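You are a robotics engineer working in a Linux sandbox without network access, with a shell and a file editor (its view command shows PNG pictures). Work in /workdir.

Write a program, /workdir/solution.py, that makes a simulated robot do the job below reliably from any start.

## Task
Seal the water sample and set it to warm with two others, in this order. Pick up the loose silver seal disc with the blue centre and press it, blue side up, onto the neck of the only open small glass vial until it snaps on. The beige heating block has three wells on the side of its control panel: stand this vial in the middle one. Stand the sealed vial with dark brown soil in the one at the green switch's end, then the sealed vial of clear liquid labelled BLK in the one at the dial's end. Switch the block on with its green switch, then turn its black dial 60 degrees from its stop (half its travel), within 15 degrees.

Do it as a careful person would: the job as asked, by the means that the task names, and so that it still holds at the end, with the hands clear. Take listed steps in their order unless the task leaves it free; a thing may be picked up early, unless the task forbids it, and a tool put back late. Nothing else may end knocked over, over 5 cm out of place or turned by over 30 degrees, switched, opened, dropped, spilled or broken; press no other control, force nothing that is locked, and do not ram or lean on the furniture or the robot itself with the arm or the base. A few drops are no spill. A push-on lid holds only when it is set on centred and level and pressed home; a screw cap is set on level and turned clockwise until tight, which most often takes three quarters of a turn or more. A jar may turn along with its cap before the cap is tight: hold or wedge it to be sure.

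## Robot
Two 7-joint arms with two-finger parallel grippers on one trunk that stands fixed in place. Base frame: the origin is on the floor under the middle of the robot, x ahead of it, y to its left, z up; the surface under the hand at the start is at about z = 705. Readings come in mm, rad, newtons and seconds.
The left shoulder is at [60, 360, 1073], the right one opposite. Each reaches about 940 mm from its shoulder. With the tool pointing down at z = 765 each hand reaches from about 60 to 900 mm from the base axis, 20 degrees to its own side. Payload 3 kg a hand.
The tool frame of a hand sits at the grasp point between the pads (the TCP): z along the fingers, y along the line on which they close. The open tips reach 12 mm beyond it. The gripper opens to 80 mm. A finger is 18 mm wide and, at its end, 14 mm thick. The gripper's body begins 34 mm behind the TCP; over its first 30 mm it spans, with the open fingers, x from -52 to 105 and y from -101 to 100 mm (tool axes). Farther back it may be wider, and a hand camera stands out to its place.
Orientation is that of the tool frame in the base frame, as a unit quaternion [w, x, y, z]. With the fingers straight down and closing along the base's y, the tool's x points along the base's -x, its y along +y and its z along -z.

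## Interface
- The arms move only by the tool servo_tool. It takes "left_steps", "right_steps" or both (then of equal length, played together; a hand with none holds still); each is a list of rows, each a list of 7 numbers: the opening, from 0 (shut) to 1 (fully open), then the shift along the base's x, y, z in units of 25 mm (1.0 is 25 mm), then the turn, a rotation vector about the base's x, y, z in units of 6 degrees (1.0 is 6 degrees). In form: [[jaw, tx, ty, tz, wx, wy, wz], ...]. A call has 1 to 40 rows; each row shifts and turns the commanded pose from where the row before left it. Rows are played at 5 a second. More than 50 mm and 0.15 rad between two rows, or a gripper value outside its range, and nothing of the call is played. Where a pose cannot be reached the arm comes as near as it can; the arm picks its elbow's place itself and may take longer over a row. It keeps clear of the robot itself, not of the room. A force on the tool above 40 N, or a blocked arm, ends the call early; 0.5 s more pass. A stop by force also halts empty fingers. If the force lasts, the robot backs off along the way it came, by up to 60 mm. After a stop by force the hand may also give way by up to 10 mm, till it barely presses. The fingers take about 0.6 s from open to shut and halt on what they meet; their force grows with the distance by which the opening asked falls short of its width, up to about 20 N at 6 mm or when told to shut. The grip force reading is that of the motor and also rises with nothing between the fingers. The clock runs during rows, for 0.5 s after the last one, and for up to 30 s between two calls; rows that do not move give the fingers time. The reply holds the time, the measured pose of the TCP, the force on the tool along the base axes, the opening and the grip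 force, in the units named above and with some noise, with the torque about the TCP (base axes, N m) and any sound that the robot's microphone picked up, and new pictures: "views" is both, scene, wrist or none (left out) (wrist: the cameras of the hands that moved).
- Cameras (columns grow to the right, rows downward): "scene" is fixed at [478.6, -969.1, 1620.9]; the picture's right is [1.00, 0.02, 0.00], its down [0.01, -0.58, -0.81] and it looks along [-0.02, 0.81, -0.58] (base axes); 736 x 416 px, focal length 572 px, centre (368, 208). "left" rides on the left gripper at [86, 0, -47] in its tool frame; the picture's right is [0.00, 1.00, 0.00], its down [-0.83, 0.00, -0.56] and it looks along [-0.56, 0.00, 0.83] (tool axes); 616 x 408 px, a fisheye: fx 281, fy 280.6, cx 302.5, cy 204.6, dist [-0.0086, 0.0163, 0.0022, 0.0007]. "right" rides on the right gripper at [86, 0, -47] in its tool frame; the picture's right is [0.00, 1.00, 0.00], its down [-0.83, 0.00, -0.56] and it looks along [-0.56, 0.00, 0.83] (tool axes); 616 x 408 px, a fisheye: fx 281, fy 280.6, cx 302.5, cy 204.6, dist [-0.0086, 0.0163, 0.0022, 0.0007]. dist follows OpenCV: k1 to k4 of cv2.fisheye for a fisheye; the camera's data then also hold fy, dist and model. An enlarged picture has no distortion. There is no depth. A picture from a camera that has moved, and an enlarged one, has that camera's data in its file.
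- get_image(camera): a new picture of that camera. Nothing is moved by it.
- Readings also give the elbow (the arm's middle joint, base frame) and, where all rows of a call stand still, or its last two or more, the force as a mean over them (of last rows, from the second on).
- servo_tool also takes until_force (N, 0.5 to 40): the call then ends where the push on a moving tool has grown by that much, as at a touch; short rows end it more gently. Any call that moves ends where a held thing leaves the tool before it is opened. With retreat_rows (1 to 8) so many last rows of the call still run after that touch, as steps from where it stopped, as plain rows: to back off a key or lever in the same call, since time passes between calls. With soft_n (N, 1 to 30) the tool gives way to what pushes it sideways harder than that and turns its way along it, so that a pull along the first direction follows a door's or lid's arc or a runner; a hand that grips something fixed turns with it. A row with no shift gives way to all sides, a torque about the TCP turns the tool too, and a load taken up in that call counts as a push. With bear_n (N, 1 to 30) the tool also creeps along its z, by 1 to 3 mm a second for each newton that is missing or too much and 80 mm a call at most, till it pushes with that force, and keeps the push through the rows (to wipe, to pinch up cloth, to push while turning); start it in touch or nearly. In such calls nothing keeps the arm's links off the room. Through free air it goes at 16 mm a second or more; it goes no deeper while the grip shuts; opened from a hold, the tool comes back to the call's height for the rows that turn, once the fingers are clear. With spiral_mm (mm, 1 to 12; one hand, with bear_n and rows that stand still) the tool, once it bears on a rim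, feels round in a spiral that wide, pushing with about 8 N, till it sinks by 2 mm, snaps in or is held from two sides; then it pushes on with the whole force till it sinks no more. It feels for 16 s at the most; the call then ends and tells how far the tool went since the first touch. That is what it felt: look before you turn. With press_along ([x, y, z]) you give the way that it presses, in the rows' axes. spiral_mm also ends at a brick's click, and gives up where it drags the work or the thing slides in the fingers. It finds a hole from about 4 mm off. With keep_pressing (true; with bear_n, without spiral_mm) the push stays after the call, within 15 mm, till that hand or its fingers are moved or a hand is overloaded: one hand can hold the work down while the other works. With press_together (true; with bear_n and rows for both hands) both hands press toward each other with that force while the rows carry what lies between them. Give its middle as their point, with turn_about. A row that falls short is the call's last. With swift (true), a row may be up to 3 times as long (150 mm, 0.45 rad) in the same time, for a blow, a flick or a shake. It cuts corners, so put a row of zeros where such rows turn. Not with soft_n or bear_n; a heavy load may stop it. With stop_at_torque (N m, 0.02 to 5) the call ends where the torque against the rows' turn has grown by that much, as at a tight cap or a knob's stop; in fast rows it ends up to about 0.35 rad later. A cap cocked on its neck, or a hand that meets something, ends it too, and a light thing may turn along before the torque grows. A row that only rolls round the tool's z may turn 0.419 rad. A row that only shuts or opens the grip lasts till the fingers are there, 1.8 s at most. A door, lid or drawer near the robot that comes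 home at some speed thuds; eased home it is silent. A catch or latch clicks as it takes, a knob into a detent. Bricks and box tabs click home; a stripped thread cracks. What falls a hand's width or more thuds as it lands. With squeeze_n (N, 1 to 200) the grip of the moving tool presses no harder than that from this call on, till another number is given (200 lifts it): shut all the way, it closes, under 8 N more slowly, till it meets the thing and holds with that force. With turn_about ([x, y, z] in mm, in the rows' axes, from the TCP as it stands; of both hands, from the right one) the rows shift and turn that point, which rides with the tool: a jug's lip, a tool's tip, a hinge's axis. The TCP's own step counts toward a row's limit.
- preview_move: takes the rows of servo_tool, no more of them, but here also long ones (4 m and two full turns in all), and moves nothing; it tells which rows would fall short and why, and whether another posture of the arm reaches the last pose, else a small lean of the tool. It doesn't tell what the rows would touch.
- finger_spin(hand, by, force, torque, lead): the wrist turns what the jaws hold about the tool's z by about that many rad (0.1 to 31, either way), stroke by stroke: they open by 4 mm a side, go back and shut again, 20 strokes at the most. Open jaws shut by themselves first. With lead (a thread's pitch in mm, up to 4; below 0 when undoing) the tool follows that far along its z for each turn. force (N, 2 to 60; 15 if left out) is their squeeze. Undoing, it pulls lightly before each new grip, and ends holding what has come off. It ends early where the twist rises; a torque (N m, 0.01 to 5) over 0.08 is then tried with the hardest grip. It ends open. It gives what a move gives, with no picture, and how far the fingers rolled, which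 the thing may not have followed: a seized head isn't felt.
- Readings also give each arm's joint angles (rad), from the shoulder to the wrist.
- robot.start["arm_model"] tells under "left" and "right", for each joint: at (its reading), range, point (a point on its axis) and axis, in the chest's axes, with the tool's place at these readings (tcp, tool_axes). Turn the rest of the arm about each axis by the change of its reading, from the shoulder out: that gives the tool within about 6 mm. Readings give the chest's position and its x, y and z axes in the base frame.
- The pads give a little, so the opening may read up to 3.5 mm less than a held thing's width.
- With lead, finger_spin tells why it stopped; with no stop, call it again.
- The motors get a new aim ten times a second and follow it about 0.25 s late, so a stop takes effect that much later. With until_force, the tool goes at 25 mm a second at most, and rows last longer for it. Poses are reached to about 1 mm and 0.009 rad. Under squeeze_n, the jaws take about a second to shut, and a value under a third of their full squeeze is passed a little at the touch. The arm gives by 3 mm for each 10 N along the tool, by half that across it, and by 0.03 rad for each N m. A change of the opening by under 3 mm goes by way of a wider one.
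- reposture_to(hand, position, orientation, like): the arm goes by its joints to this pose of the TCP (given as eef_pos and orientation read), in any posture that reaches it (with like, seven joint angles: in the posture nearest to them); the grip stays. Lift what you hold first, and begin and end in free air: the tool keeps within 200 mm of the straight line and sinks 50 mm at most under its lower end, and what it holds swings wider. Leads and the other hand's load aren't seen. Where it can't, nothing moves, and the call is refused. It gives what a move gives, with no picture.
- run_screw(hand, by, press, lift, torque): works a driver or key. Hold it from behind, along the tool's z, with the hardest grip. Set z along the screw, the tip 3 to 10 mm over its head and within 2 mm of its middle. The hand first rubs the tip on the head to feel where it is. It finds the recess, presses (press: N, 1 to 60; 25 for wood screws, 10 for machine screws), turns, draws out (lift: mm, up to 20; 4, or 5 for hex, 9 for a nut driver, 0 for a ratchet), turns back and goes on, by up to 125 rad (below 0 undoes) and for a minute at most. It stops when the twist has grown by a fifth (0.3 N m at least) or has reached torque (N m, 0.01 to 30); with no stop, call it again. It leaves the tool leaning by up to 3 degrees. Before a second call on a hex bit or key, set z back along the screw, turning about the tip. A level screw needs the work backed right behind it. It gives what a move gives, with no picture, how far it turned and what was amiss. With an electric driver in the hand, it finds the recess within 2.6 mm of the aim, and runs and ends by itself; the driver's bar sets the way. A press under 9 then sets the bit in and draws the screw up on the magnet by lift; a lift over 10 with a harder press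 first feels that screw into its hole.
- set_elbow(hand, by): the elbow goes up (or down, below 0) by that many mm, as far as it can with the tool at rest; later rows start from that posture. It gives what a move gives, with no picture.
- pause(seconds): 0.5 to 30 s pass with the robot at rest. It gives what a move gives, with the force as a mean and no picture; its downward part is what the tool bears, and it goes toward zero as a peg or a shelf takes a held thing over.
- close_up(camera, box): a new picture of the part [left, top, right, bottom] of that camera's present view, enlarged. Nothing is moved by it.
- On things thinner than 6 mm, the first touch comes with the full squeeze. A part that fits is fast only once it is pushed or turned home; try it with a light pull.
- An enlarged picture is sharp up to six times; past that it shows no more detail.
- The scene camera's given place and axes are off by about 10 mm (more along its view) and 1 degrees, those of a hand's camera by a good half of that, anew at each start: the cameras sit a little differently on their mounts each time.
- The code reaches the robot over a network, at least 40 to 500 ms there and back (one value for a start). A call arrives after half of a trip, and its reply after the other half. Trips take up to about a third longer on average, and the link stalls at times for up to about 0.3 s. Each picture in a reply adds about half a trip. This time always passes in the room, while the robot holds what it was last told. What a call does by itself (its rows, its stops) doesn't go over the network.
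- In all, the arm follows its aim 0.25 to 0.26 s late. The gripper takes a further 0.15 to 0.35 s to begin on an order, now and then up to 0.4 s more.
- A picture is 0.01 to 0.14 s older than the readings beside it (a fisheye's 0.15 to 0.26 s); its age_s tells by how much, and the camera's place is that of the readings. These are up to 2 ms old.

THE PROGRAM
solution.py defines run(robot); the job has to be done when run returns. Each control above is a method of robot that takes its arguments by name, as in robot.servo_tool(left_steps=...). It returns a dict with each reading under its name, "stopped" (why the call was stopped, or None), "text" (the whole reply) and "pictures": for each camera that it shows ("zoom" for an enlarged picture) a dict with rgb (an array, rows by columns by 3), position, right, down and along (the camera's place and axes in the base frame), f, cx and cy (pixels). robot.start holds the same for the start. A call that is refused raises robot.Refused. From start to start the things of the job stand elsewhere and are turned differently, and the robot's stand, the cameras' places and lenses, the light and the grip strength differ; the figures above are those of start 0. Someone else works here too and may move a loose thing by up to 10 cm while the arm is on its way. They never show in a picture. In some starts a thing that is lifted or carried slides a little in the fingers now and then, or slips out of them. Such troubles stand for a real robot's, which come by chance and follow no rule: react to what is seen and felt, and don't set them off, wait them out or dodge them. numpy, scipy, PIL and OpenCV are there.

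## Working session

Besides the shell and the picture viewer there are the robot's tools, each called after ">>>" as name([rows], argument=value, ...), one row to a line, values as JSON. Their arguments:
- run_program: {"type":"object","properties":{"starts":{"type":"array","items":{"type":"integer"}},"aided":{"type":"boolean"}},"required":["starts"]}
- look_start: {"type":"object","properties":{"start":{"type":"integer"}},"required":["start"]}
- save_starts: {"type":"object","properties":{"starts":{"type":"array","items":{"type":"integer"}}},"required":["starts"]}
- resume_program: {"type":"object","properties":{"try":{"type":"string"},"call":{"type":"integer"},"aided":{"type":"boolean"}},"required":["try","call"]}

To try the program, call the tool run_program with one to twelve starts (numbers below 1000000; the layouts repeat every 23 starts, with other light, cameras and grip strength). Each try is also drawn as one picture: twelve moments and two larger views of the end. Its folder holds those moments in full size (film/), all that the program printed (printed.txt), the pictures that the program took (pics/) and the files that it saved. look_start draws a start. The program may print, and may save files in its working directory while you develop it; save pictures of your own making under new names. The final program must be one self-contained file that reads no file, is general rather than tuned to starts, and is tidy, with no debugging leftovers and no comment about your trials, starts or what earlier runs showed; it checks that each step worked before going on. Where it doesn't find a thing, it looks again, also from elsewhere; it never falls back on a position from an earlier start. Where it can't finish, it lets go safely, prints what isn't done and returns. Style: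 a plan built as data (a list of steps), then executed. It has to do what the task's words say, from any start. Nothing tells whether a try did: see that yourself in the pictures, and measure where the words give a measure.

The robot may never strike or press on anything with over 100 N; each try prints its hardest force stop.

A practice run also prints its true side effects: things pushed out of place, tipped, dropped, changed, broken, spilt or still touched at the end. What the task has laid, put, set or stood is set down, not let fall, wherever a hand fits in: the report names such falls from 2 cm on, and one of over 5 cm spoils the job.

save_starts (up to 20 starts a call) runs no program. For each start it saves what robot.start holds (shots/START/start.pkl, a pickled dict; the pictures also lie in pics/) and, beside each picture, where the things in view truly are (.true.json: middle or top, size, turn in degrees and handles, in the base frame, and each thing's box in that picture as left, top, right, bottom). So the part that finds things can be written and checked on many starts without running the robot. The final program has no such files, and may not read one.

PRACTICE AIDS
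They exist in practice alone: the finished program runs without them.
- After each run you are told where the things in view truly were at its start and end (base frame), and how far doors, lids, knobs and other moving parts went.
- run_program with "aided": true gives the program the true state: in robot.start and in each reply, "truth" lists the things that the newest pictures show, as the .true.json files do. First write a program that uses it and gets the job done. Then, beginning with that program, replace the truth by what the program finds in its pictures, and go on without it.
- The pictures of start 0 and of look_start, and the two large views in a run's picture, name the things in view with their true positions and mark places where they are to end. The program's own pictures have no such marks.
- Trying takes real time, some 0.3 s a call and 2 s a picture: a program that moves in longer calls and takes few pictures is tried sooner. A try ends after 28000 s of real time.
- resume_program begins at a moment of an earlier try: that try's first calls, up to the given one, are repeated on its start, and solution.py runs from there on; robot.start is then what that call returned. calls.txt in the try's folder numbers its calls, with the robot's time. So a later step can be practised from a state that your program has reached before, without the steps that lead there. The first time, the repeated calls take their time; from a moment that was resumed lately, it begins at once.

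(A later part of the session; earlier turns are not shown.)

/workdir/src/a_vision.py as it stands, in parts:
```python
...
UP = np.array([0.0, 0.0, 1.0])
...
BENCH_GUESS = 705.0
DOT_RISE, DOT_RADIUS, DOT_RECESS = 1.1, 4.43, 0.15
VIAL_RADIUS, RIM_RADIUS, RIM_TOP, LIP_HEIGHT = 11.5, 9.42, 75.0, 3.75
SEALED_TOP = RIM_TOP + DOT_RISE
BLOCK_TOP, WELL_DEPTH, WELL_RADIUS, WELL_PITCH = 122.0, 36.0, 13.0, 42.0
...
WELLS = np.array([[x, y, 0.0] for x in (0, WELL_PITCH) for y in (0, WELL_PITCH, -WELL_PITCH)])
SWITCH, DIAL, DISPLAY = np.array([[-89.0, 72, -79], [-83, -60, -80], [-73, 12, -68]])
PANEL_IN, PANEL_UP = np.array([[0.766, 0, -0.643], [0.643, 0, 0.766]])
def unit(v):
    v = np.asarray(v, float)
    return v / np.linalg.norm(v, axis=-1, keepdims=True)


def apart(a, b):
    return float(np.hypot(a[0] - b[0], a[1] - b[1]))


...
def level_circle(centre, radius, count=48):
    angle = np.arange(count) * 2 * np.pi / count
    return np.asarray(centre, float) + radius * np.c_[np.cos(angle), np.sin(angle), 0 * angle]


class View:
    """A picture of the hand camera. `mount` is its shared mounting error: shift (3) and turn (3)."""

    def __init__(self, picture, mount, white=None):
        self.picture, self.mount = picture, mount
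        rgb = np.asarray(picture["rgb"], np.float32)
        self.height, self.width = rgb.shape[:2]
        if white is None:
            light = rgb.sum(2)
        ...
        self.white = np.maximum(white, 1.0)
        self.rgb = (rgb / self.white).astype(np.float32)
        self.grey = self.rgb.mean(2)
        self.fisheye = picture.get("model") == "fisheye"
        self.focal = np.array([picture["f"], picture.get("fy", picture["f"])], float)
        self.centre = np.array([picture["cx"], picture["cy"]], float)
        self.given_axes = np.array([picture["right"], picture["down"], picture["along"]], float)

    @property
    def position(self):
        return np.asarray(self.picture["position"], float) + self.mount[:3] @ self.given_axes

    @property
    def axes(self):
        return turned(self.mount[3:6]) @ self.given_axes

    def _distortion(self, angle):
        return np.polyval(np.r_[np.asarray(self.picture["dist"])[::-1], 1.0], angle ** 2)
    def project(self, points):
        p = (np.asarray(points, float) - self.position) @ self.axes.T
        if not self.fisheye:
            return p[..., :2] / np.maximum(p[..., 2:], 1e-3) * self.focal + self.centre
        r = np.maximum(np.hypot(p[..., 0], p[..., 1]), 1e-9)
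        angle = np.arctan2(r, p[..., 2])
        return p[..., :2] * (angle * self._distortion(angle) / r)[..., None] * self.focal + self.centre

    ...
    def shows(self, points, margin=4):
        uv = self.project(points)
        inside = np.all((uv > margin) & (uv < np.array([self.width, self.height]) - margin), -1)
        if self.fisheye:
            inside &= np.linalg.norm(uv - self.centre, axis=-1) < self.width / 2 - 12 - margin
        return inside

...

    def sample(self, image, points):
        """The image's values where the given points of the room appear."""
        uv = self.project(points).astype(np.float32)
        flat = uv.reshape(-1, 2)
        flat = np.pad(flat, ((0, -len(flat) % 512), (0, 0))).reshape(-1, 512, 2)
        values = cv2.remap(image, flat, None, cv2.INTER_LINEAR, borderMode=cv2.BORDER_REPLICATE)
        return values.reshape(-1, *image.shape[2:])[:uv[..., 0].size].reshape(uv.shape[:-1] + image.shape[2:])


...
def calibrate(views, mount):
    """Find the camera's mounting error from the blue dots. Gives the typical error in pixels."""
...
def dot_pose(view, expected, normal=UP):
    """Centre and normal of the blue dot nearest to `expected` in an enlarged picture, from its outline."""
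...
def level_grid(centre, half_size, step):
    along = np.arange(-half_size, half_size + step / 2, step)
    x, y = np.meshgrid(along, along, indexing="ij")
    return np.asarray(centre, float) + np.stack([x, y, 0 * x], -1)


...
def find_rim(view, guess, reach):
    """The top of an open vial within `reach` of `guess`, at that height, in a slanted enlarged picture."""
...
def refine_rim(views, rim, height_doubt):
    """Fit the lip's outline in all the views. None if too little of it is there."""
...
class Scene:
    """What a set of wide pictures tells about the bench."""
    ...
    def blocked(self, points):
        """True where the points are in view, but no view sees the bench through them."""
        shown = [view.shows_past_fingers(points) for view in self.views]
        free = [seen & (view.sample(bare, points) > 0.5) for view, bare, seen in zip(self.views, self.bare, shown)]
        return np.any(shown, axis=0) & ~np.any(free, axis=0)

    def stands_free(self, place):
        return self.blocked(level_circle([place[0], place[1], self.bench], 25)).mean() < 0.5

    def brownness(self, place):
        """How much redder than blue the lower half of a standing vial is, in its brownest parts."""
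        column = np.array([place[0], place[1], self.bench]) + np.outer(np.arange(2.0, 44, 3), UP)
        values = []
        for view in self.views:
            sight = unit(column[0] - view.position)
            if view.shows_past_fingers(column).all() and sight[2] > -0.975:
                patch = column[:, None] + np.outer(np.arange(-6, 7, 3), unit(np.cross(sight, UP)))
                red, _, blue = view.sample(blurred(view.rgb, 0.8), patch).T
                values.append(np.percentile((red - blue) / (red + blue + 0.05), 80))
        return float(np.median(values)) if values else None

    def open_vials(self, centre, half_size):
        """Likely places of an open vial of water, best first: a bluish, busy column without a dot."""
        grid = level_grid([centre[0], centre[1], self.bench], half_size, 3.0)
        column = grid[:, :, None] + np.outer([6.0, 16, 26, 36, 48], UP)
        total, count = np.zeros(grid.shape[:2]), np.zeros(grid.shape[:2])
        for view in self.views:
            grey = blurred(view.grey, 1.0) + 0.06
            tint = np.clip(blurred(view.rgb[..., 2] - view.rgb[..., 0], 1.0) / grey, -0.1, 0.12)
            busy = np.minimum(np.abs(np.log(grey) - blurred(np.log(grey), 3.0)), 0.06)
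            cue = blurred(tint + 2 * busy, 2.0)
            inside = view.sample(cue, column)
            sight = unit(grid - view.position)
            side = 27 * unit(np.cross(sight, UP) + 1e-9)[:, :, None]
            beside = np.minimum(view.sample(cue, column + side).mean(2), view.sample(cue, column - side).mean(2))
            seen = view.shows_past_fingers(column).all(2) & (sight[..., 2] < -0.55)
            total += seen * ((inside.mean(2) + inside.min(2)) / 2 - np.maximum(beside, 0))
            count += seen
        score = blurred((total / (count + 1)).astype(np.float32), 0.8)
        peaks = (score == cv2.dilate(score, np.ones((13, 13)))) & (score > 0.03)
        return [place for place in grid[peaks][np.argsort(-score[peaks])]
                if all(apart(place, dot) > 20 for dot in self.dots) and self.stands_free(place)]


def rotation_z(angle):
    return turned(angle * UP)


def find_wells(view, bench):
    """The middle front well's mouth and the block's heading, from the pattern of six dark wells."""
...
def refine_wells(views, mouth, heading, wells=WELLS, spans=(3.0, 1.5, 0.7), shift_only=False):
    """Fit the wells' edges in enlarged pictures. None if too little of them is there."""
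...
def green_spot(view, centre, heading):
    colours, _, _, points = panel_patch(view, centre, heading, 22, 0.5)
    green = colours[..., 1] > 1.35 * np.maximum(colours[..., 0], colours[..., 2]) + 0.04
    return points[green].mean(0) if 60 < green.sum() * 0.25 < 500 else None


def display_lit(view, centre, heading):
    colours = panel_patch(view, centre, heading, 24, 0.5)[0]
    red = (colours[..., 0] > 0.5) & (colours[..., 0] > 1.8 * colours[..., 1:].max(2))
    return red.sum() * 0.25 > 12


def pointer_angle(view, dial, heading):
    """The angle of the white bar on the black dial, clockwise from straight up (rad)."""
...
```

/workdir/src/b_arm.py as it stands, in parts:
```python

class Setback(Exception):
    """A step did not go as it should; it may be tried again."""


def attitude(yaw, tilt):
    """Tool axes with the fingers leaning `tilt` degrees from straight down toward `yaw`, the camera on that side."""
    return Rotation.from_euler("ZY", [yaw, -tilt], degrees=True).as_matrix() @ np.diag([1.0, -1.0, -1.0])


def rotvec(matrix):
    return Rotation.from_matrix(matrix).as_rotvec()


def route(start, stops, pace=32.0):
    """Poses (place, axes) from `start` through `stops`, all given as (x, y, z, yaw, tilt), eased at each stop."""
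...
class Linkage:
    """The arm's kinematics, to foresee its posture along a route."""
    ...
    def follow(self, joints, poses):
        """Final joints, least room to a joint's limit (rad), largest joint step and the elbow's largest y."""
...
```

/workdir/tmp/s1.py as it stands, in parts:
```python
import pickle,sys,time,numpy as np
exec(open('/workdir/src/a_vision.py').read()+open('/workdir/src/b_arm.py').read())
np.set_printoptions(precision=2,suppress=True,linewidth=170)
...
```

View /workdir/tmp/a.png

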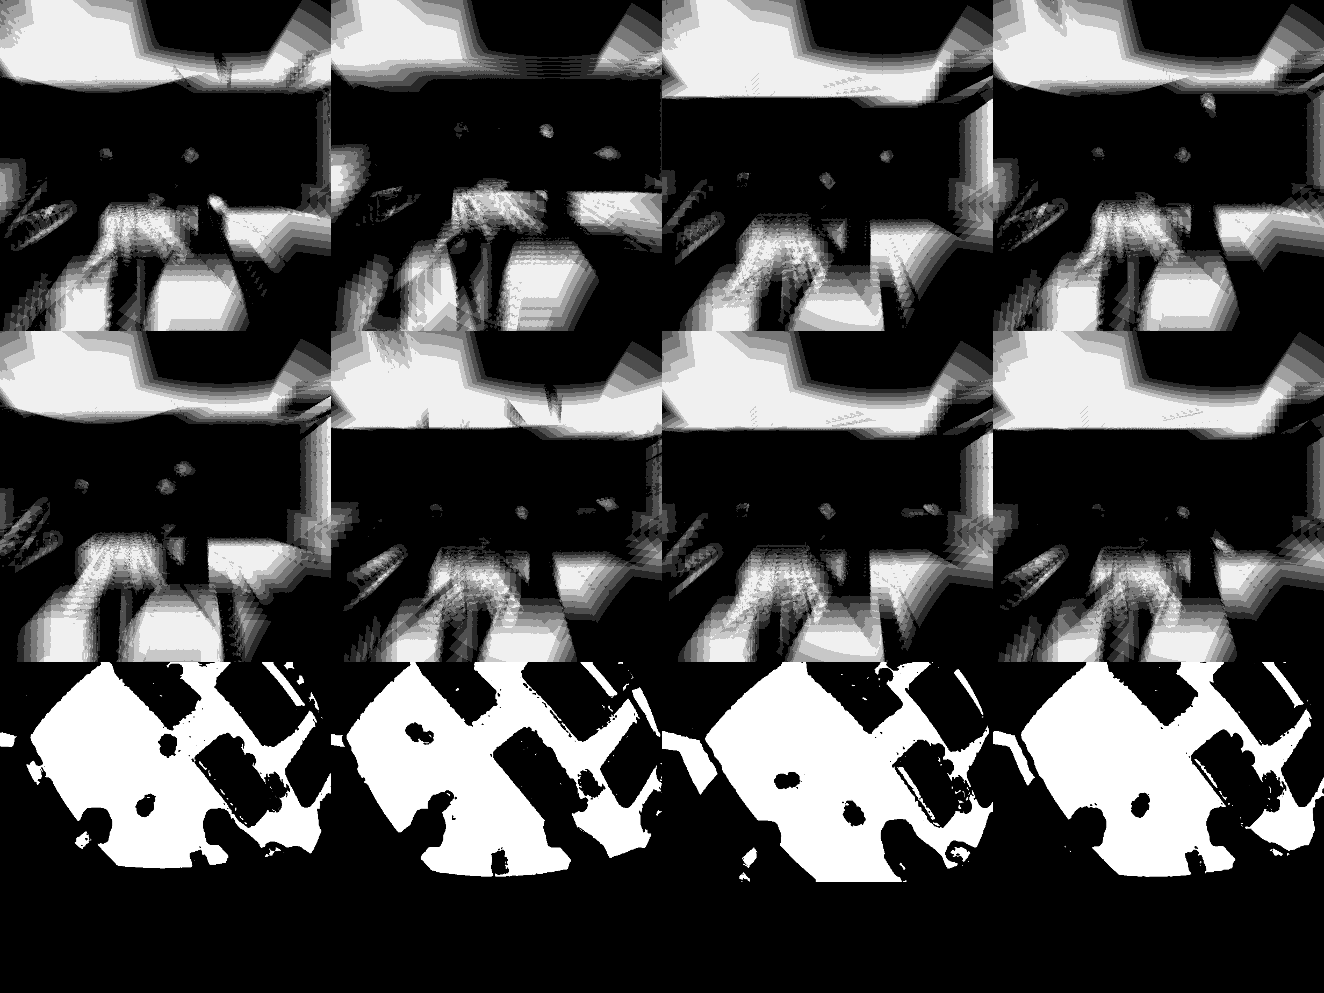

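```bash
cd /workdir/src && python3 - <<'E'
s=open('a_vision.py').read()
a=s.index("class View:");b=s.index("    @property\n    def position")
s=s[:a]+'''class Camera:
    """The geometry of a picture. `mount` is the hand camera's shared mounting error: shift (3) and turn (3)."""

    def __init__(self, picture, mount):
        self.picture, self.mount = picture, mount
        self.height, self.width = np.shape(picture["rgb"])[:2]
        self.fisheye = picture.get("model") == "fisheye"
        self.focal = np.array([picture["f"], picture.get("fy", picture["f"])], float)
        self.centre = np.array([picture["cx"], picture["cy"]], float)
        self.given_axes = np.array([picture["right"], picture["down"], picture["along"]], float)

'''+s[b:]
s=s.replace('''    def sample(self, image, points):''','''
class View(Camera):
    """A picture, its colours scaled so that the bench is white."""

    def __init__(self, picture, mount, white=None):
        super().__init__(picture, mount)
        rgb = np.asarray(picture["rgb"], np.float32)
        if white is None:
            light = rgb.sum(2)
            white = np.median(rgb[light >= np.percentile(light, 55)], axis=0)
        self.white = np.maximum(white, 1.0)
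        self.rgb = (rgb / self.white).astype(np.float32)
        self.grey = self.rgb.mean(2)

    def sample(self, image, points):''')
s=s.replace('''    def stands_free(self, place):
        return self.blocked(level_circle([place[0], place[1], self.bench], 25)).mean() < 0.5
''','''    def hemmed_in(self, place):
        """The share of the bench close round a place that is covered, as by a rack."""
        return float(self.blocked(level_circle([place[0], place[1], self.bench], 25)).mean())
''')
s=s.replace("beside = np.minimum(","beside = np.maximum(").replace("- np.maximum(beside, 0))","- beside)").replace("and self.stands_free(place)]","and self.hemmed_in(place) < 0.4]")
s=s.replace('''standing vial is, in its brownest parts."""''','''standing vial is: above 0 for soil, below for water."""''')
s=s.replace("values.append(np.percentile((red - blue) / (red + blue + 0.05), 80))","values.append(np.percentile((red - blue) / (red + blue + 0.05), [40, 88]).sum())")
open('a_vision.py','w').write(s)
E
cat >> b_arm.py <<'E'


class Arm:
    """One arm, moved by poses in the base frame."""

    def __init__(self, robot, hand):
        self.robot, self.hand, self.reply = robot, hand, robot.start
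        self.opening = min(self.width, FULL_OPENING)
        self.linkage = Linkage(robot.start, hand)

    @property
    def position(self):
        return np.array(self.reply[self.hand + "_eef_pos"], float)

    @property
    def axes(self):
        return Rotation.from_quat(np.roll(self.reply[self.hand + "_orientation"], -1)).as_matrix()

    @property
    def pose(self):
        """(x, y, z, yaw, tilt)"""
        axes = self.axes
        yaw = (np.degrees(np.arctan2(axes[0, 1], -axes[1, 1])) + 90) % 360 - 90
        return np.r_[self.position, yaw, np.degrees(np.arctan2(axes[2, 0], -axes[2, 2]))]

    @property
    def width(self):
        return float(self.reply[self.hand + "_gripper_width"])

    @property
    def force(self):
        return np.array(self.reply[self.hand + "_ft_force"], float)

    @property
    def joints(self):
        return np.array(self.reply[self.hand + "_joint angles"], float)

    def heard(self, sound):
        return any("heard" in line and sound in line for line in self.reply["text"].splitlines())

    def play(self, steps, rest=0, **options):
        """Play steps of (shift, turn) and then `rest` still rows. Gives why it stopped early, or None."""
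        steps = list(steps) + [(np.zeros(3), np.zeros(3))] * rest
        rows = [[self.opening / FULL_OPENING, *(shift / 25).tolist(), *(np.degrees(turn) / 6).tolist()]
                for shift, turn in steps]
        for first in range(0, len(rows), 40):
            self.reply = self.robot.servo_tool(**{self.hand + "_steps": rows[first:first + 40]}, **options)
            if self.reply["stopped"]:
                return self.reply["stopped"]
        return None

    def travel(self, *stops, pace=32.0):
        """Go through free air by way of the stops (x, y, z, yaw, tilt)."""
        poses = [(self.position, self.axes)] + route(self.pose, stops, pace)
        steps = [(b[0] - a[0], rotvec(b[1] @ a[1].T)) for a, b in zip(poses, poses[1:])]
        stopped = self.play(steps, rest=1)
        if stopped or np.linalg.norm(self.position - poses[-1][0]) > 15:
            raise Setback(f"a move fell short ({stopped})")

    def shift(self, shift=(0, 0, 0), turn=(0, 0, 0), pace=12.0, **options):
        shift, turn = np.asarray(shift, float), np.asarray(turn, float)
        count = int(max(np.linalg.norm(shift) / pace, np.linalg.norm(turn) / 0.07)) + 1
        return self.play([(shift / count, turn / count)] * count, **options)

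    def feel(self, shift, force=3.0, pace=4.0, **options):
        """Move until something is touched. Tells whether it was."""
        return self.shift(shift, pace=pace, until_force=force, **options) is not None

    def settle(self, goal, point=(0, 0, 0), tolerance=0.4):
        """Bring a point of the tool to `goal` by small corrections."""
        for _ in range(8):
            error = goal - self.position - self.axes @ point
            if np.hypot(*error[:2]) < tolerance and abs(error[2]) < 1.2:
                break
            stopped = self.shift(error * (1.0 if np.linalg.norm(error) > 2.5 else 0.6))
            if stopped:
                raise Setback(f"a small move was stopped ({stopped})")

    def grip(self, opening):
        self.opening = float(opening)
        self.play([], rest=4)

    def raise_elbow(self):
        """The highest elbow stays over the line from shoulder to wrist, away from what stands at the side."""
        try:
            self.reply = self.robot.set_elbow(hand=self.hand, by=60)
        except self.robot.Refused:
            pass

    def can_follow(self, *stops):
        _, room, jerk, elbow = self.linkage.follow(self.joints, route(self.pose, stops, 45.0))
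        return room > 0.1 and jerk < 0.5 and elbow < self.linkage.points[0, 1] + 10


class Eye:
    """The camera of an arm."""

    def __init__(self, arm):
        self.arm, self.mount = arm, np.zeros(6)
        self.first = arm.robot.start["pictures"][arm.hand]
        self.place = (self.first["position"] - arm.position) @ arm.axes
        self.axes = {name: np.asarray(self.first[name]) @ arm.axes for name in ("right", "down", "along")}
        self.white = View(self.first, self.mount).white

    def look(self):
        pictures = self.arm.robot.get_image(camera=self.arm.hand)["pictures"]
        return View(pictures[self.arm.hand], self.mount)

    def zoom(self, point, radius):
        """An enlarged picture of what lies within `radius` mm of a point."""
        tool = self.arm.axes
        axes = {name: tool @ axis for name, axis in self.axes.items()}
        camera = Camera(dict(self.first, position=self.arm.position + tool @ self.place, **axes), self.mount)
        half = np.clip(radius * camera.focal[0] / np.linalg.norm(point - camera.position), 45, camera.height / 2 - 1)
        middle = np.clip(camera.project(point), half, np.array([camera.width, camera.height]) - half)
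        box = [int(edge) for edge in (*(middle - half), *(middle + half))]
        return View(self.arm.robot.close_up(camera=self.arm.hand, box=box)["pictures"]["zoom"], self.mount, self.white)

    def dot(self, expected, radius=16, normal=UP):
        return dot_pose(self.zoom(expected, radius), expected, normal)
E
sed -i 's/^class Setback(Exception):/FULL_OPENING = 80.0\n\n\nclass Setback(Exception):/' b_arm.py
cat > c_job.py <<'E'


# Poses (x, y, z, yaw, tilt) that show the whole bench from many sides.
SURVEY = [(470, 190, 990, 180, 19), (490, -100, 990, 180, 19), (440, -150, 900, 135, 0),
          (420, -90, 960, 95, 32), (440, 130, 940, 70, 5), (370, 40, 990, 15, 19)]
BLOCK_VIEWS = [(690, 100, 975, 10, 32), (650, 170, 990, 10, 38), (660, 40, 990, 5, 38)]
PARKED = (380, -500, 1080)
VIAL_TILT, VIAL_GRIP, VIAL_OPENING, DISC_OPENING, PANEL_TILT = 40.0, 62.0, 44.0, 38.0, 35.0
FINGERTIP, CLEAR_HEIGHT = 12.0, 120.0

# Points on the lower side of the open hand, in the tool frame.
HAND = np.array([(x, y, z) for x, z in ((19, -34), (-19, -34), (-25, -67), (-30, -100)) for y in range(-102, 103, 12)]
                + [(x, y, z) for x, z in ((-52, -46), (-52, -81), (-36, -46)) for y in (-12, 12)]
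                + [(x, y, z) for x, z in ((45, -36), (70, -35), (93, -34), (109, -57)) for y in (-30, -10, 10, 30)]
                + [(x, side * y, z) for x in (-9, 9) for side in (-1, 1) for y, z in ((35, 12), (35, -2), (48, -22))],
                float)


class Job:
    """What is known of the bench, and the steps of the job."""

    def __init__(self, robot):
        self.robot = robot
        self.arm = Arm(robot, "left")
        self.eye = Eye(self.arm)
        self.bench = BENCH_GUESS
        self.scene = None
        self.places = {}
        self.sealed, self.in_block = False, []
        self.mouth, self.heading = None, 0.0
        self.held = None
        self.attempt = 0

    # ---------------------------------------------------------------- looking

    def above(self, place, height):
        return np.array([place[0], place[1], self.bench + height])

    def rise(self):
        """Lift the hand, and what it holds, over everything that stands on the bench."""
        pose = self.arm.pose
        height = self.bench + CLEAR_HEIGHT + (VIAL_GRIP if self.held and self.held["name"] != "disc" else 20)
        if pose[2] < height - 5:
            self.arm.travel((*pose[:2], height, *pose[3:]), pace=20)

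    def views_from(self, poses):
        self.rise()
        views = []
        for pose in poses:
            self.arm.travel(pose)
            views.append(self.eye.look())
        self.eye.white = np.median([view.white for view in views], axis=0)
        return views

    def survey_poses(self):
        offset = np.array([(0, 0, 0), (-35, 30, 20), (35, -30, -20), (0, 0, 40)][self.attempt % 4] + (0, 0))
        return [pose + offset for pose in SURVEY]

    def survey(self):
        views = self.views_from(self.survey_poses())
        if calibrate(views, self.eye.mount) > 0.6:
            self.eye.mount[:] = 0
            raise Setback("the views of the bench do not agree")
        scene = Scene(views, self.bench)
        tops = [dot[2] for dot in scene.dots if dot[2] > self.bench + 50 and scene.hemmed_in(dot) < 0.25]
        if not tops:
            raise Setback("no sealed vial stands free on the bench")
        self.bench = float(np.median(tops)) - SEALED_TOP
        self.places = {}
        self.recognise(Scene(views, self.bench), np.mean(SURVEY, axis=0), 340)
        missing = {"disc", "water", "soil", "blank"} - set(self.places)
        if missing and self.attempt < 2:
            raise Setback("not found: " + ", ".join(sorted(missing)))

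    def recognise(self, scene, centre, half_size):
        """Note where the scene shows the things of the job. Gives the names of those that it shows."""
        self.scene = scene
        lying = [dot for dot in scene.dots if abs(dot[2] - self.bench - DOT_RISE) < 5 and scene.hemmed_in(dot) < 0.6]
        standing = [(dot, scene.brownness(dot)) for dot in scene.dots
                    if scene.hemmed_in(dot) + abs(dot[2] - self.bench - SEALED_TOP) / 6 < 0.75]
        standing = sorted((pair for pair in standing if pair[1] is not None), key=lambda pair: pair[1])
        clear = [dot for dot, brown in standing if brown < -0.02]
        choices = {"soil": [dot for dot, brown in standing[::-1] if brown >= -0.02], "blank": clear}
        if self.sealed:
            choices["water"] = clear
        else:
            choices.update(disc=lying, water=scene.open_vials(centre, half_size))
        wanted = [name for name in choices if name not in self.in_block and not (self.held and self.held["name"] == name)]
        pairs = [(apart(place, self.places[name]) + 40 * rank * (name == "water" and not self.sealed)
                  if name in self.places else 150 + rank, name, place)
                 for name in wanted for rank, place in enumerate(choices[name])]
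        found = {}
        for cost, name, place in sorted(pairs, key=lambda pair: pair[0]):
            if name not in found and cost < 190 and all(apart(place, other) > 15 for other in found.values()):
                found[name] = place
        self.places.update(found)
        return set(found)

    def find(self, name):
        """Look round the place where a thing was last seen and, failing that, over the whole bench."""
        if name in self.places:
            x, y = np.clip(self.places[name][:2] - [65, 35], (350, -180), (560, 170))
            height = self.bench + 250
            poses = [(x + dx, y + dy, height, 30, 19) for dx, dy in ((-25, 70), (-25, -70), (55, 0))]
            if name in self.recognise(Scene(self.views_from(poses), self.bench), self.places[name], 140):
                return self.places[name]
            del self.places[name]
        if name in self.recognise(Scene(self.views_from(self.survey_poses()), self.bench), np.mean(SURVEY, axis=0), 340):
            return self.places[name]
        raise Setback(f"the {name} is not to be seen")

    def find_block(self):
        view = self.views_from([BLOCK_VIEWS[self.attempt % len(BLOCK_VIEWS)]])[0]
        found = find_wells(view, self.bench)
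        if found is None or green_spot(view, found[0] + rotation_z(found[1]) @ SWITCH, found[1]) is None:
            raise Setback("the heating block is not to be seen")
        self.mouth, self.heading = found
        self.arm.raise_elbow()
        self.arm.travel((*self.on_block((-45, 0, 85)), self.block_yaw, VIAL_TILT))
        found = refine_wells([self.eye.zoom(self.on_block(WELLS.mean(0)), 75)], self.mouth, self.heading)
        if found is None:
            raise Setback("the wells are not clear to see")
        self.mouth, self.heading = found

    def on_block(self, offset):
        return self.mouth + rotation_z(self.heading) @ np.asarray(offset, float)

    @property
    def block_yaw(self):
        return float(np.degrees(self.heading))

    # ---------------------------------------------------------------- taking things up

    def best_yaw(self, name, grasp, tilt, preferred, onward):
        """The hand's yaw with the most room round a grasp, among those with which the arm can go on."""
        step, levels = 4.0, np.arange(35.0, 130, 15)
        grid = level_grid(self.above(grasp, 0), 160, step)
        away = np.linalg.norm(grid[..., :2] - grasp[:2], axis=-1) > 28
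        room = [step * cv2.distanceTransform((~(self.scene.blocked(grid + level * UP) & away)).astype(np.uint8),
                                             cv2.DIST_L2, 3) for level in levels]
        vials = [place for other, place in self.places.items() if other not in (name, "disc", *self.in_block)]
        vials += [dot for dot in self.scene.dots if dot[2] > self.bench + 50 and apart(dot, self.places[name]) > 20]

        def merit(yaw):
            points = grasp + HAND @ attitude(yaw, tilt).T
            low = points[points[:, 2] < self.bench + SEALED_TOP + 12]
            from_vials = min([np.linalg.norm(low[:, :2] - vial[:2], axis=1).min() - VIAL_RADIUS for vial in vials] + [25])
            i, j = np.clip(np.rint((points - grid[0, 0])[:, :2] / step).astype(int), 0, len(grid) - 1).T
            level = np.clip(np.searchsorted(levels, points[:, 2] - self.bench) - 1, 0, len(levels) - 1)
            from_rest = np.minimum(np.array(room)[level, i, j], 20)
            return 2 * from_vials + 0.5 * from_rest.min() + 2 * from_rest.mean() - 0.08 * abs(yaw - preferred)

        over = self.above(grasp, CLEAR_HEIGHT + VIAL_GRIP)
        for yaw in sorted(range(-20, 211, 10), key=merit, reverse=True):
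            if self.arm.can_follow((*over, yaw, tilt), (*grasp, yaw, tilt), (*over, yaw, tilt), *onward(yaw)):
                return yaw
        raise Setback(f"the arm cannot take the {name} where it is")

    def confirm(self, name, dot, radius, slack):
        """Look closely at a thing's dot, which is to be level and within `slack` of where it was."""
        seen = self.eye.dot(dot, radius)
        if seen is None or apart(seen[0], dot) > slack or abs(seen[0][2] - dot[2]) > 6 or seen[1][2] < 0.97:
            raise Setback(f"the {name} is no longer where it was")
        self.places[name] = seen[0]
        return seen

    def gauge(self):
        """Measure how the held thing sits in the fingers now: its dot and its axis, in the tool frame."""
        arm, held = self.arm, self.held
        if arm.width < 15:
            self.held = None
            raise Setback(f"the {held['name']} has left the fingers")
        for radius in (14, 40):
            seen = self.eye.dot(arm.position + arm.axes @ held["dot"], radius, arm.axes @ held["axis"])
            if seen is not None:
                held["dot"], held["axis"] = (seen[0] - arm.position) @ arm.axes, seen[1] @ arm.axes
                return
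        raise Setback(f"the {held['name']} is not to be seen in the fingers")

    def shut_on(self, name, dot, normal, widths):
        arm = self.arm
        arm.grip(0)
        if not widths[0] < arm.width < widths[1]:
            arm.grip(VIAL_OPENING)
            raise Setback(f"the fingers did not close on the {name}")
        self.held = {"name": name, "dot": (dot - arm.position) @ arm.axes, "axis": normal @ arm.axes,
                     "skew": (normal - UP) @ arm.axes}

    def take_disc(self):
        arm = self.arm
        dot = self.above(self.find("disc"), DOT_RISE)
        vial = self.above(self.places.get("water", dot), RIM_TOP + 45)
        yaw = self.best_yaw("disc", self.above(dot, FINGERTIP), 0, 110, lambda yaw: [(*vial, yaw, 0)])
        arm.opening = DISC_OPENING
        arm.travel((*self.above(dot, CLEAR_HEIGHT + 20), yaw, 0))
        dot = self.above(self.confirm("disc", dot, 30, 10)[0], DOT_RISE)
        arm.travel((*self.above(dot, 100), yaw, 0))
        if arm.feel(self.above(dot, FINGERTIP + 12) - arm.position, 4, 5):
            raise Setback("the hand met something on its way to the disc")
        dot = self.confirm("disc", dot, 16, 6)[0]
        arm.settle(dot + (FINGERTIP + 5) * UP)
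        if not arm.feel(-12 * UP, pace=1.5):
            raise Setback("the fingertips did not meet the bench")
        dot, normal = self.confirm("disc", dot, 14, 4)
        self.shut_on("disc", dot, normal, (17, 24))
        self.rise()
        self.gauge()

    def take_vial(self, name):
        arm = self.arm
        dot = self.above(self.find(name), SEALED_TOP)
        staging = (*self.staging(WELLS[0]), self.block_yaw + 15, VIAL_TILT)
        yaw = self.best_yaw(name, self.above(dot, VIAL_GRIP), VIAL_TILT, 50, lambda yaw: [staging])
        arm.opening = VIAL_OPENING
        arm.travel((*self.above(dot, CLEAR_HEIGHT + 40), yaw, VIAL_TILT))
        dot = self.confirm(name, dot, 25, 10)[0]
        arm.travel((*(dot + 36 * UP), yaw, VIAL_TILT), pace=15)
        dot = self.confirm(name, dot, 16, 6)[0]
        grasp = dot - (SEALED_TOP - VIAL_GRIP) * UP
        if arm.feel(grasp - arm.position, 4, 5):
            raise Setback(f"the hand met something on its way to the {name} vial")
        arm.settle(grasp, tolerance=0.6)
        dot, normal = self.confirm(name, dot, 14, 4)
        self.shut_on(name, dot, normal, (19, 25))
        self.rise()
        self.gauge()

    # ---------------------------------------------------------------- sealing

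    def locate_rim(self):
        """Look at the open vial from two sides, ending straight over it."""
        arm = self.arm
        yaw = arm.pose[3] + (0, 0, -35, 35)[self.attempt % 4]
        rim = self.above(self.places["water"], RIM_TOP)
        aside = attitude(yaw, 0) @ (-10, 55, 0)
        aside *= np.sign(aside @ (np.mean(SURVEY, axis=0)[:3] - rim) + 1e-6)
        arm.travel((*(rim + aside + 55 * UP), yaw, 0))
        first = self.eye.zoom(rim, 26)
        rim = find_rim(first, rim, 13)
        if rim is None:
            return None
        arm.travel((*(rim + 38 * UP), yaw, 0), pace=20)
        second = self.eye.zoom(rim, 18)
        again = find_rim(second, rim, 5)
        if again is None or apart(rim, again) > 3:
            return None
        return refine_rim([first, second], (rim + again) / 2, 3.0)

    def press_home(self):
        """Press down in small steps, until the seal snaps. Tells whether it did."""
        arm = self.arm
        resting = arm.force[2]
        if not arm.feel(-12 * UP, pace=1.0):
            raise Setback("the disc did not meet the vial")
        for _ in range(16):
            if arm.heard("snap"):
                return True
            if arm.force[2] - resting > 20:
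                break
            arm.shift(-0.7 * UP)
        return False

    def seal(self):
        arm = self.arm
        if self.held is None:
            self.take_disc()
        rim = self.locate_rim() if "water" in self.places and self.attempt == 0 else None
        if rim is None:
            self.find("water")
            rim = self.locate_rim()
        if rim is None:
            raise Setback("the open vial is not where it was")
        self.places["water"] = rim
        self.gauge()
        lean = np.cross(arm.axes @ (self.held["axis"] - self.held["skew"]), UP)
        if np.linalg.norm(lean) > 0.025:
            arm.shift(turn=lean)
        arm.settle(rim + (DOT_RISE + 5) * UP, self.held["dot"], 0.3)
        snapped = self.press_home()
        arm.grip(DISC_OPENING)
        popped = arm.heard("pop")
        self.held = None
        arm.travel((*(rim + 45 * UP), arm.pose[3], 0), pace=10)
        seen = self.eye.dot(rim + DOT_RISE * UP)
        if seen is None or apart(seen[0], rim) > 5:
            raise Setback("the disc is not on the vial")
        if popped or not snapped:
            raise Setback("the disc did not snap on")
        self.sealed, self.places["water"] = True, seen[0]
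        del self.places["disc"]

    # ---------------------------------------------------------------- the heating block

    def staging(self, well):
        return self.on_block(well + (-110, 0, 20 + VIAL_GRIP))

    def upright_vial(self):
        """Gauge the held vial and tilt the hand so that it hangs upright. Gives its foot in the tool frame."""
        arm = self.arm
        for _ in range(3):
            self.gauge()
            axis = unit((self.held["axis"] - self.held["skew"]) * (1, 0, 1))
            error = np.arcsin(np.cross(arm.axes @ axis, UP) @ arm.axes[:, 1])
            if abs(error) > 0.5:
                raise Setback("the vial has turned too far in the fingers")
            if abs(error) < 0.015:
                break
            arm.shift(turn=error * arm.axes[:, 1])
        return self.held["dot"] - SEALED_TOP * axis

    def lower_into(self, mouth, foot):
        """Lower the held vial into a well, feeling round if it meets the edge."""
        arm = self.arm
        offsets = np.r_[np.zeros((1, 3)), level_circle(np.zeros(3), 1.4, 5), level_circle(np.zeros(3), 2.8, 8)]

        def depth():
            return mouth[2] - (arm.position + arm.axes @ foot)[2]

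        for offset in offsets:
            arm.settle(mouth + offset + 3.5 * UP, foot, 0.35)
            arm.feel(-(WELL_DEPTH + 9) * UP, pace=3.0)
            if 6 < depth() < WELL_DEPTH - 3.5:
                arm.feel(-(WELL_DEPTH + 5 - depth()) * UP, 8, 2.0, soft_n=2)
            if depth() >= WELL_DEPTH - 3.5:
                return
            arm.shift((max(depth(), 0) + 6) * UP)
            foot = self.upright_vial()
        raise Setback("the vial does not go into its well")

    def stand_vial(self, name, well, swing):
        """Stand a vial in a well, the hand swung so that its fingers pass the vial in the middle."""
        arm, yaw = self.arm, self.block_yaw + swing
        if self.held is None:
            self.take_vial(name)
        arm.travel((*self.staging(well), self.block_yaw + 15, VIAL_TILT))
        arm.raise_elbow()
        foot = self.upright_vial()
        tilt = arm.pose[4]
        hover = self.on_block(well) + 20 * UP - attitude(yaw, tilt) @ foot
        arm.travel((*arm.position[:2], max(hover[2], arm.position[2]), yaw, tilt), (*hover, yaw, tilt), pace=20)
        found = refine_wells([self.eye.zoom(self.on_block(WELLS[3]), 70)], self.mouth, self.heading, WELLS[3:],
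                             shift_only=True)
        if found is None:
            raise Setback("the wells are not clear to see")
        mouth = found[0] + rotation_z(self.heading) @ well
        self.lower_into(mouth, self.upright_vial())
        arm.grip(2 * VIAL_RADIUS + 5.5)
        self.held = None
        self.in_block.append(name)
        arm.shift(-30 * arm.axes[:, 2] + 8 * UP, pace=6)
        arm.shift(25 * UP, rest=1)
        if not self.stands_in(well):
            raise Setback(f"the {name} vial does not stand in its well")
        arm.travel((*self.staging(well), self.block_yaw + 15, VIAL_TILT))

    def stands_in(self, well):
        top = self.on_block(well) + (SEALED_TOP - WELL_DEPTH) * UP
        seen = self.eye.dot(top)
        return seen is not None and apart(seen[0], top) < 7 and abs(seen[0][2] - top[2]) < 5

    def face_panel(self, control):
        """Hold the hand before and over a control, where the camera sees it."""
        pose = (*self.on_block(control + (-44, 0, 65)), self.block_yaw, PANEL_TILT)
        self.arm.travel((*pose[:2], self.bench + CLEAR_HEIGHT + 40, *pose[3:]), pose, pace=22)

    def is_on(self):
        return display_lit(self.eye.look(), self.on_block(DISPLAY), self.heading)

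    def switch_on(self):
        arm = self.arm
        inward = rotation_z(self.heading) @ PANEL_IN
        arm.opening = 0.0
        self.face_panel(SWITCH)
        if self.is_on():
            return
        if green_spot(self.eye.zoom(self.on_block(SWITCH), 30), self.on_block(SWITCH), self.heading) is None:
            raise Setback("the green switch is not to be seen")
        upper_half = self.on_block(SWITCH + (5 + (0, 2, -1.5, 3)[self.attempt % 4]) * PANEL_UP)
        tip = np.array([8, 0, FINGERTIP])
        arm.settle(upper_half - 12 * inward, tip, 0.6)
        arm.feel(20 * inward, 6 + 2 * self.attempt, 1.0)
        arm.shift(-15 * inward)
        self.face_panel(SWITCH)
        if not self.is_on():
            raise Setback("the display has not lit up")

    def read_dial(self):
        self.face_panel(DIAL)
        angle = pointer_angle(self.eye.zoom(self.on_block(DIAL - 15 * PANEL_IN), 26), self.on_block(DIAL), self.heading)
        if angle is None:
            raise Setback("the dial's pointer is not to be seen")
        return angle

    def set_dial(self):
        """Turn the pointer, in short strokes, to straight up: the middle of its travel."""
        arm = self.arm
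        inward = rotation_z(self.heading) @ PANEL_IN
        arm.opening = DISC_OPENING
        for _ in range(3):
            remaining = -self.read_dial()
            if abs(remaining) < np.radians(5):
                return
            strokes = int(abs(remaining) / np.radians(33)) + 1
            stroke = remaining / strokes * inward
            grasp = self.on_block(DIAL) - 17.5 * inward
            arm.shift(turn=-stroke / 2)
            arm.settle(grasp - 24 * inward, tolerance=0.6)
            arm.feel(24 * inward, 4)
            for count in range(strokes):
                if count:
                    arm.shift(turn=-stroke)
                arm.grip(0)
                if 14 < arm.width < 28:
                    arm.shift(turn=stroke)
                arm.grip(DISC_OPENING)
            arm.shift(-26 * inward)
            arm.shift(turn=-stroke / 2)
        raise Setback("the dial does not come to its middle")

    # ---------------------------------------------------------------- beginning and end

    def park_other_arm(self):
        other = Arm(self.robot, "right")
        other.travel((*PARKED, *other.pose[3:]))

    def let_go(self):
        self.arm.grip(VIAL_OPENING)
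        self.held = None

    def withdraw(self):
        self.rise()
        self.arm.travel((480, 120, self.bench + 280, 30, 19))


# What is to be done: the step in words, how it is done and with what.
PLAN = [
    ("move the right arm out of the way", Job.park_other_arm, {}),
    ("find the disc and the vials", Job.survey, {}),
    ("find the heating block", Job.find_block, {}),
    ("seal the water vial", Job.seal, {}),
    ("stand the water vial in the middle well", Job.stand_vial, {"name": "water", "well": WELLS[0], "swing": 0}),
    ("stand the soil vial at the switch's end", Job.stand_vial, {"name": "soil", "well": WELLS[1], "swing": -10}),
    ("stand the BLK vial at the dial's end", Job.stand_vial, {"name": "blank", "well": WELLS[2], "swing": 12}),
    ("switch the block on", Job.switch_on, {}),
    ("turn the dial by 60 degrees", Job.set_dial, {}),
    ("take the hand clear", Job.withdraw, {}),
]
ATTEMPTS = 5


def carry_out(job, words, action, details):
    for job.attempt in range(ATTEMPTS):
        try:
            action(job, **details)
            return True
        except (Setback, job.robot.Refused) as trouble:
            print(f"{words}: {trouble}")
            if job.held and job.arm.width < 15:
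                job.held = None
    return False


def run(robot):
    job = Job(robot)
    for index, step in enumerate(PLAN):
        if not carry_out(job, *step):
            job.let_go()
            print("Not done: " + "; ".join(words for words, _, _ in PLAN[index:]))
            return
E
cat > z_debug.py <<'E'


# ---- debug tail
import pickle as _pk, sys as _sys, traceback as _tb
np.set_printoptions(precision=1, suppress=True, linewidth=170)
_LOG = []; _TXT = []
def _note(*a): _TXT.append(' '.join(str(x) for x in a))
class _Spy:
    def __init__(s, r): s._r = r; s.start = r.start; s.Refused = r.Refused; s.n = 0
    def __getattr__(s, name):
        f = getattr(s._r, name)
        def g(**k):
            s.n += 1
            fr = _sys._getframe(1); chain = []
            while fr and len(chain) < 5:
                if fr.f_code.co_name not in ('play', 'carry_out', '_run0', 'run', 'h', '<listcomp>') and fr.f_code.co_filename == g.__code__.co_filename: chain.append(fr.f_code.co_name)
                fr = fr.f_back
            r = f(**k)
            pics = r.get('pictures') or {}
            _LOG.append(dict(n=s.n, call=name, chain=chain, pic=next(iter(pics.values()), None), reply={a: b for a, b in r.items() if a != 'pictures'}))
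            if 'left_eef_pos' in r:
                extra = [l for l in r['text'].split('\n') if 'heard' in l]
                _note(s.n, '<'.join(chain[:3]), 't%.0f' % r['clock'], np.array(r['left_eef_pos']), 'F', np.array(r['left_ft_force']), 'w', r['left_gripper_width'], 'el %.0f' % r['left_elbow'][1], r['stopped'] or '', *extra)
            else: _note(s.n, name, '<'.join(chain[:3]))
            return r
        return g
def _wrap(owner, name, show):
    get = (lambda n: owner[n]) if isinstance(owner, dict) else (lambda n: getattr(owner, n))
    f = get(name)
    def h(*a, **k):
        r = f(*a, **k); _note('    =', name, show(r, *a)); return r
    if isinstance(owner, dict): owner[name] = h
    else: setattr(owner, name, h)
_G = globals()
_wrap(_G, 'dot_pose', lambda r, *a: r and (r[0].round(2).tolist(), np.degrees(r[1][:2]).round(1).tolist()))
_wrap(_G, 'refine_rim', lambda r, *a: r if r is None else r.round(2).tolist())
_wrap(_G, 'refine_wells', lambda r, *a: r and (r[0].round(2).tolist(), round(float(np.degrees(r[1])), 2)))
_wrap(_G, 'calibrate', lambda r, v, m: (round(r, 2), m[:3], np.degrees(m[3:])))
_wrap(_G, 'pointer_angle', lambda r, *a: r and round(float(np.degrees(r)), 1))
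_wrap(Job, 'recognise', lambda r, j, sc, *a: (round(j.bench, 1), {k: j.places[k].round().tolist() for k in r}, [(round(float(d[2]) - j.bench, 1), round(sc.hemmed_in(d), 2), round(sc.brownness(d) or 9, 2)) for d in sc.dots]))
_wrap(Job, 'best_yaw', lambda r, *a: r)
_wrap(Job, 'gauge', lambda r, j: (j.held['dot'].round(2).tolist(), np.degrees(j.held['axis'] - j.held['skew']).round(1).tolist()))
_run0 = run
_print = print
def print(*a): _print(*a); _note('!!!', *a)
def run(robot):
    try: _run0(_Spy(robot))
    except Exception: print(_tb.format_exc()[-900:])
    finally:
        open('trace.txt', 'w').write('\n'.join(_TXT) + '\n'); _pk.dump(_LOG, open('log.pkl', 'wb'))
E
cat > /workdir/build.sh <<'E'
cd /workdir; if [ "$1" = final ]; then cat src/a_vision.py src/b_arm.py src/c_job.py > solution.py; else cat src/a_vision.py src/b_arm.py src/c_job.py src/z_debug.py > solution.py; fi; python3 -c "import solution" && wc -l solution.py
E
cd /workdir && sh build.sh && cd tmp && python3 v9.py | grep open | cut -c1-200
```

```text
1172 solution.py
_start1 open [[-3.0, 1.0], [135.0, -170.0]] brown [0.13, -0.04, 0.16, 0.15, 0.18, 0.14, 0.08] blocked [0.0, 0.0, 0.0, 0.12, 0.92, 0.83, 1.0, 1.0, 0.69] 1.3
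_start3 open [[-1.0, -1.0], [134.0, 266.0], [128.0, -160.0]] brown [0.01, -0.09, 0.15, 0.14, 0.02, 0.09, 0.06] blocked [0.0, 0.0, 0.0, 0.04, 0.85, 0.92, 1.0, 1.0, 0.62] 1.2
_start4 open [[-5.0, 0.0]] brown [0.09, -0.07, 0.11, 0.03, 0.12, 0.13, -0.06] blocked [0.0, 0.0, 0.0, 0.0, 1.0, 0.94, 1.0, 0.92, 0.62] 1.2
_start7 open [[-6.0, -2.0], [135.0, 265.0], [132.0, -170.0]] brown [0.09, -0.04, 0.17, 0.16, 0.13, 0.16, 0.02] blocked [0.0, 0.0, 0.0, 0.0, 0.85, 0.83, 0.96, 0.96, 0.56] 1.2
_start9 open [[-3.0, 0.0], [144.0, -180.0]] brown [0.1, -0.07, 0.21, 0.21, 0.16, 0.18, 0.06] blocked [0.02, 0.0, 0.06, 0.06, 0.96, 0.88, 0.85, 0.92, 0.67] 1.2
start13 open [[-5.0, -2.0], [133.0, 268.0], [136.0, -173.0]] brown [0.09, -0.09, 0.13, 0.13, 0.15, 0.12, -0.06] blocked [0.0, 0.0, 0.0, 0.02, 1.0, 0.96, 0.98, 1.0, 0.71] 1.5
start15 open [[-5.0, 0.0]] brown [0.09, -0.09, 0.11, 0.03, 0.11, 0.13, -0.06] blocked [0.02, 0.0, 0.0, 0.04, 0.88, 0.71, 0.81, 0.77, 0.31] 1.1
start18 open [[-5.0, -2.0], [133.0, 265.0], [136.0, -173.0]] brown [0.07, -0.04, 0.13, 0.11, 0.14, 0.12, -0.07] blocked [0.0, 0.0, 0.0, 0.1, 0.92, 0.92, 0.98, 1.0, 0.5] 1.2
```

>>> run_program(starts=[4])

```text
start 4: the program ran to its end; ended at 346 s after 234 calls; force stops 0; side effects: none; picture: runs/013_start4/film.png
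truly, at the start (base frame, mm): uncrimped water vial middle [480.0, -120.0, 742.0], turned -90.0 degrees; middle front block well top [881.0, 60.0, 791.0], turned -90.0 degrees; uncrimped soil vial middle [480.0, 50.0, 742.0], turned -90.0 degrees; left front block well top [881.0, 102.0, 791.0], turned -90.0 degrees; blank headspace vial middle [430.0, 168.0, 743.0], turned 90.0 degrees; right front block well top [881.0, 18.0, 791.0], turned -90.0 degrees; heating block switch middle [794.0, 132.0, 747.0], turned to -7.0 degrees (shut -7.0, open 7.0); block temperature dial middle [792.0, 0.0, 752.0], turned to 0.0 degrees (shut 0.0, open 120.0); yellow tube cap middle [634.0, 224.0, 803.0], turned -84.0 degrees; solvent beaker middle [630.0, -280.0, 741.0], turned -90.0 degrees; headspace vial middle [668.0, -112.0, 747.0], turned -107.0 degrees; crimp cap middle [420.0, -220.0, 706.0], turned -90.0 degrees; crimped oil vial middle [632.0, -40.0, 747.0], turned -104.0 degrees; headspace vial middle [668.0, -76.0, 747.0], turned -94.0 degrees; crimp cap middle [480.0, 50.0, 782.0], turned -90.0 degrees; green-capped sample tube middle [634.0, 256.0, 759.0], turned -71.0 degrees
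truly, at the end (base frame, mm): uncrimped water vial middle [879.0, 60.0, 828.0], turned -103.0 degrees; middle front block well top [881.0, 60.0, 791.0], turned -90.0 degrees; uncrimped soil vial middle [880.0, 103.0, 828.0], turned -150.0 degrees; left front block well top [881.0, 102.0, 791.0], turned -90.0 degrees; blank headspace vial middle [881.0, 18.0, 829.0], turned -58.0 degrees; right front block well top [881.0, 18.0, 791.0], turned -90.0 degrees; heating block switch middle [794.0, 132.0, 747.0], turned to 7.0 degrees (shut -7.0, open 7.0); block temperature dial middle [792.0, 0.0, 752.0], turned to 60.1 degrees (shut 0.0, open 120.0); yellow tube cap middle [634.0, 224.0, 803.0], turned -84.0 degrees; orange-capped sample tube middle [634.0, 192.0, 759.0], turned -100.0 degrees; yellow-capped sample tube middle [634.0, 224.0, 757.0], turned -84.0 degrees; empty tube middle [666.0, 192.0, 759.0], turned -96.0 degrees; green-capped sample tube middle [634.0, 256.0, 759.0], turned -71.0 degrees; empty tube middle [666.0, 224.0, 759.0], turned -76.0 degrees; headspace vial middle [668.0, 32.0, 747.0], turned -105.0 degrees; blue-capped sample tube middle [634.0, 288.0, 759.0], turned -108.0 degrees
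truly, parts that move: heating block switch turns from -7 (shut) to 7 (open) degrees: -7 at the start, -7 to 7 on the way, 7 at the end; block temperature dial turns from 0 (shut) to 120 (open) degrees: 0 at the start, 0 to 61.7 on the way, 60.1 at the end; crimper jaw slides from 0 (shut) to 27 (open) mm: -0 at the start, -0 to -0 on the way, -0 at the end
seal the water vial: the disc is not to be seen in the fingers
seal the water vial: the open vial is not where it was
seal the water vial: the disc is not to be seen in the fingers
seal the water vial: the disc is not to be seen in the fingers
```

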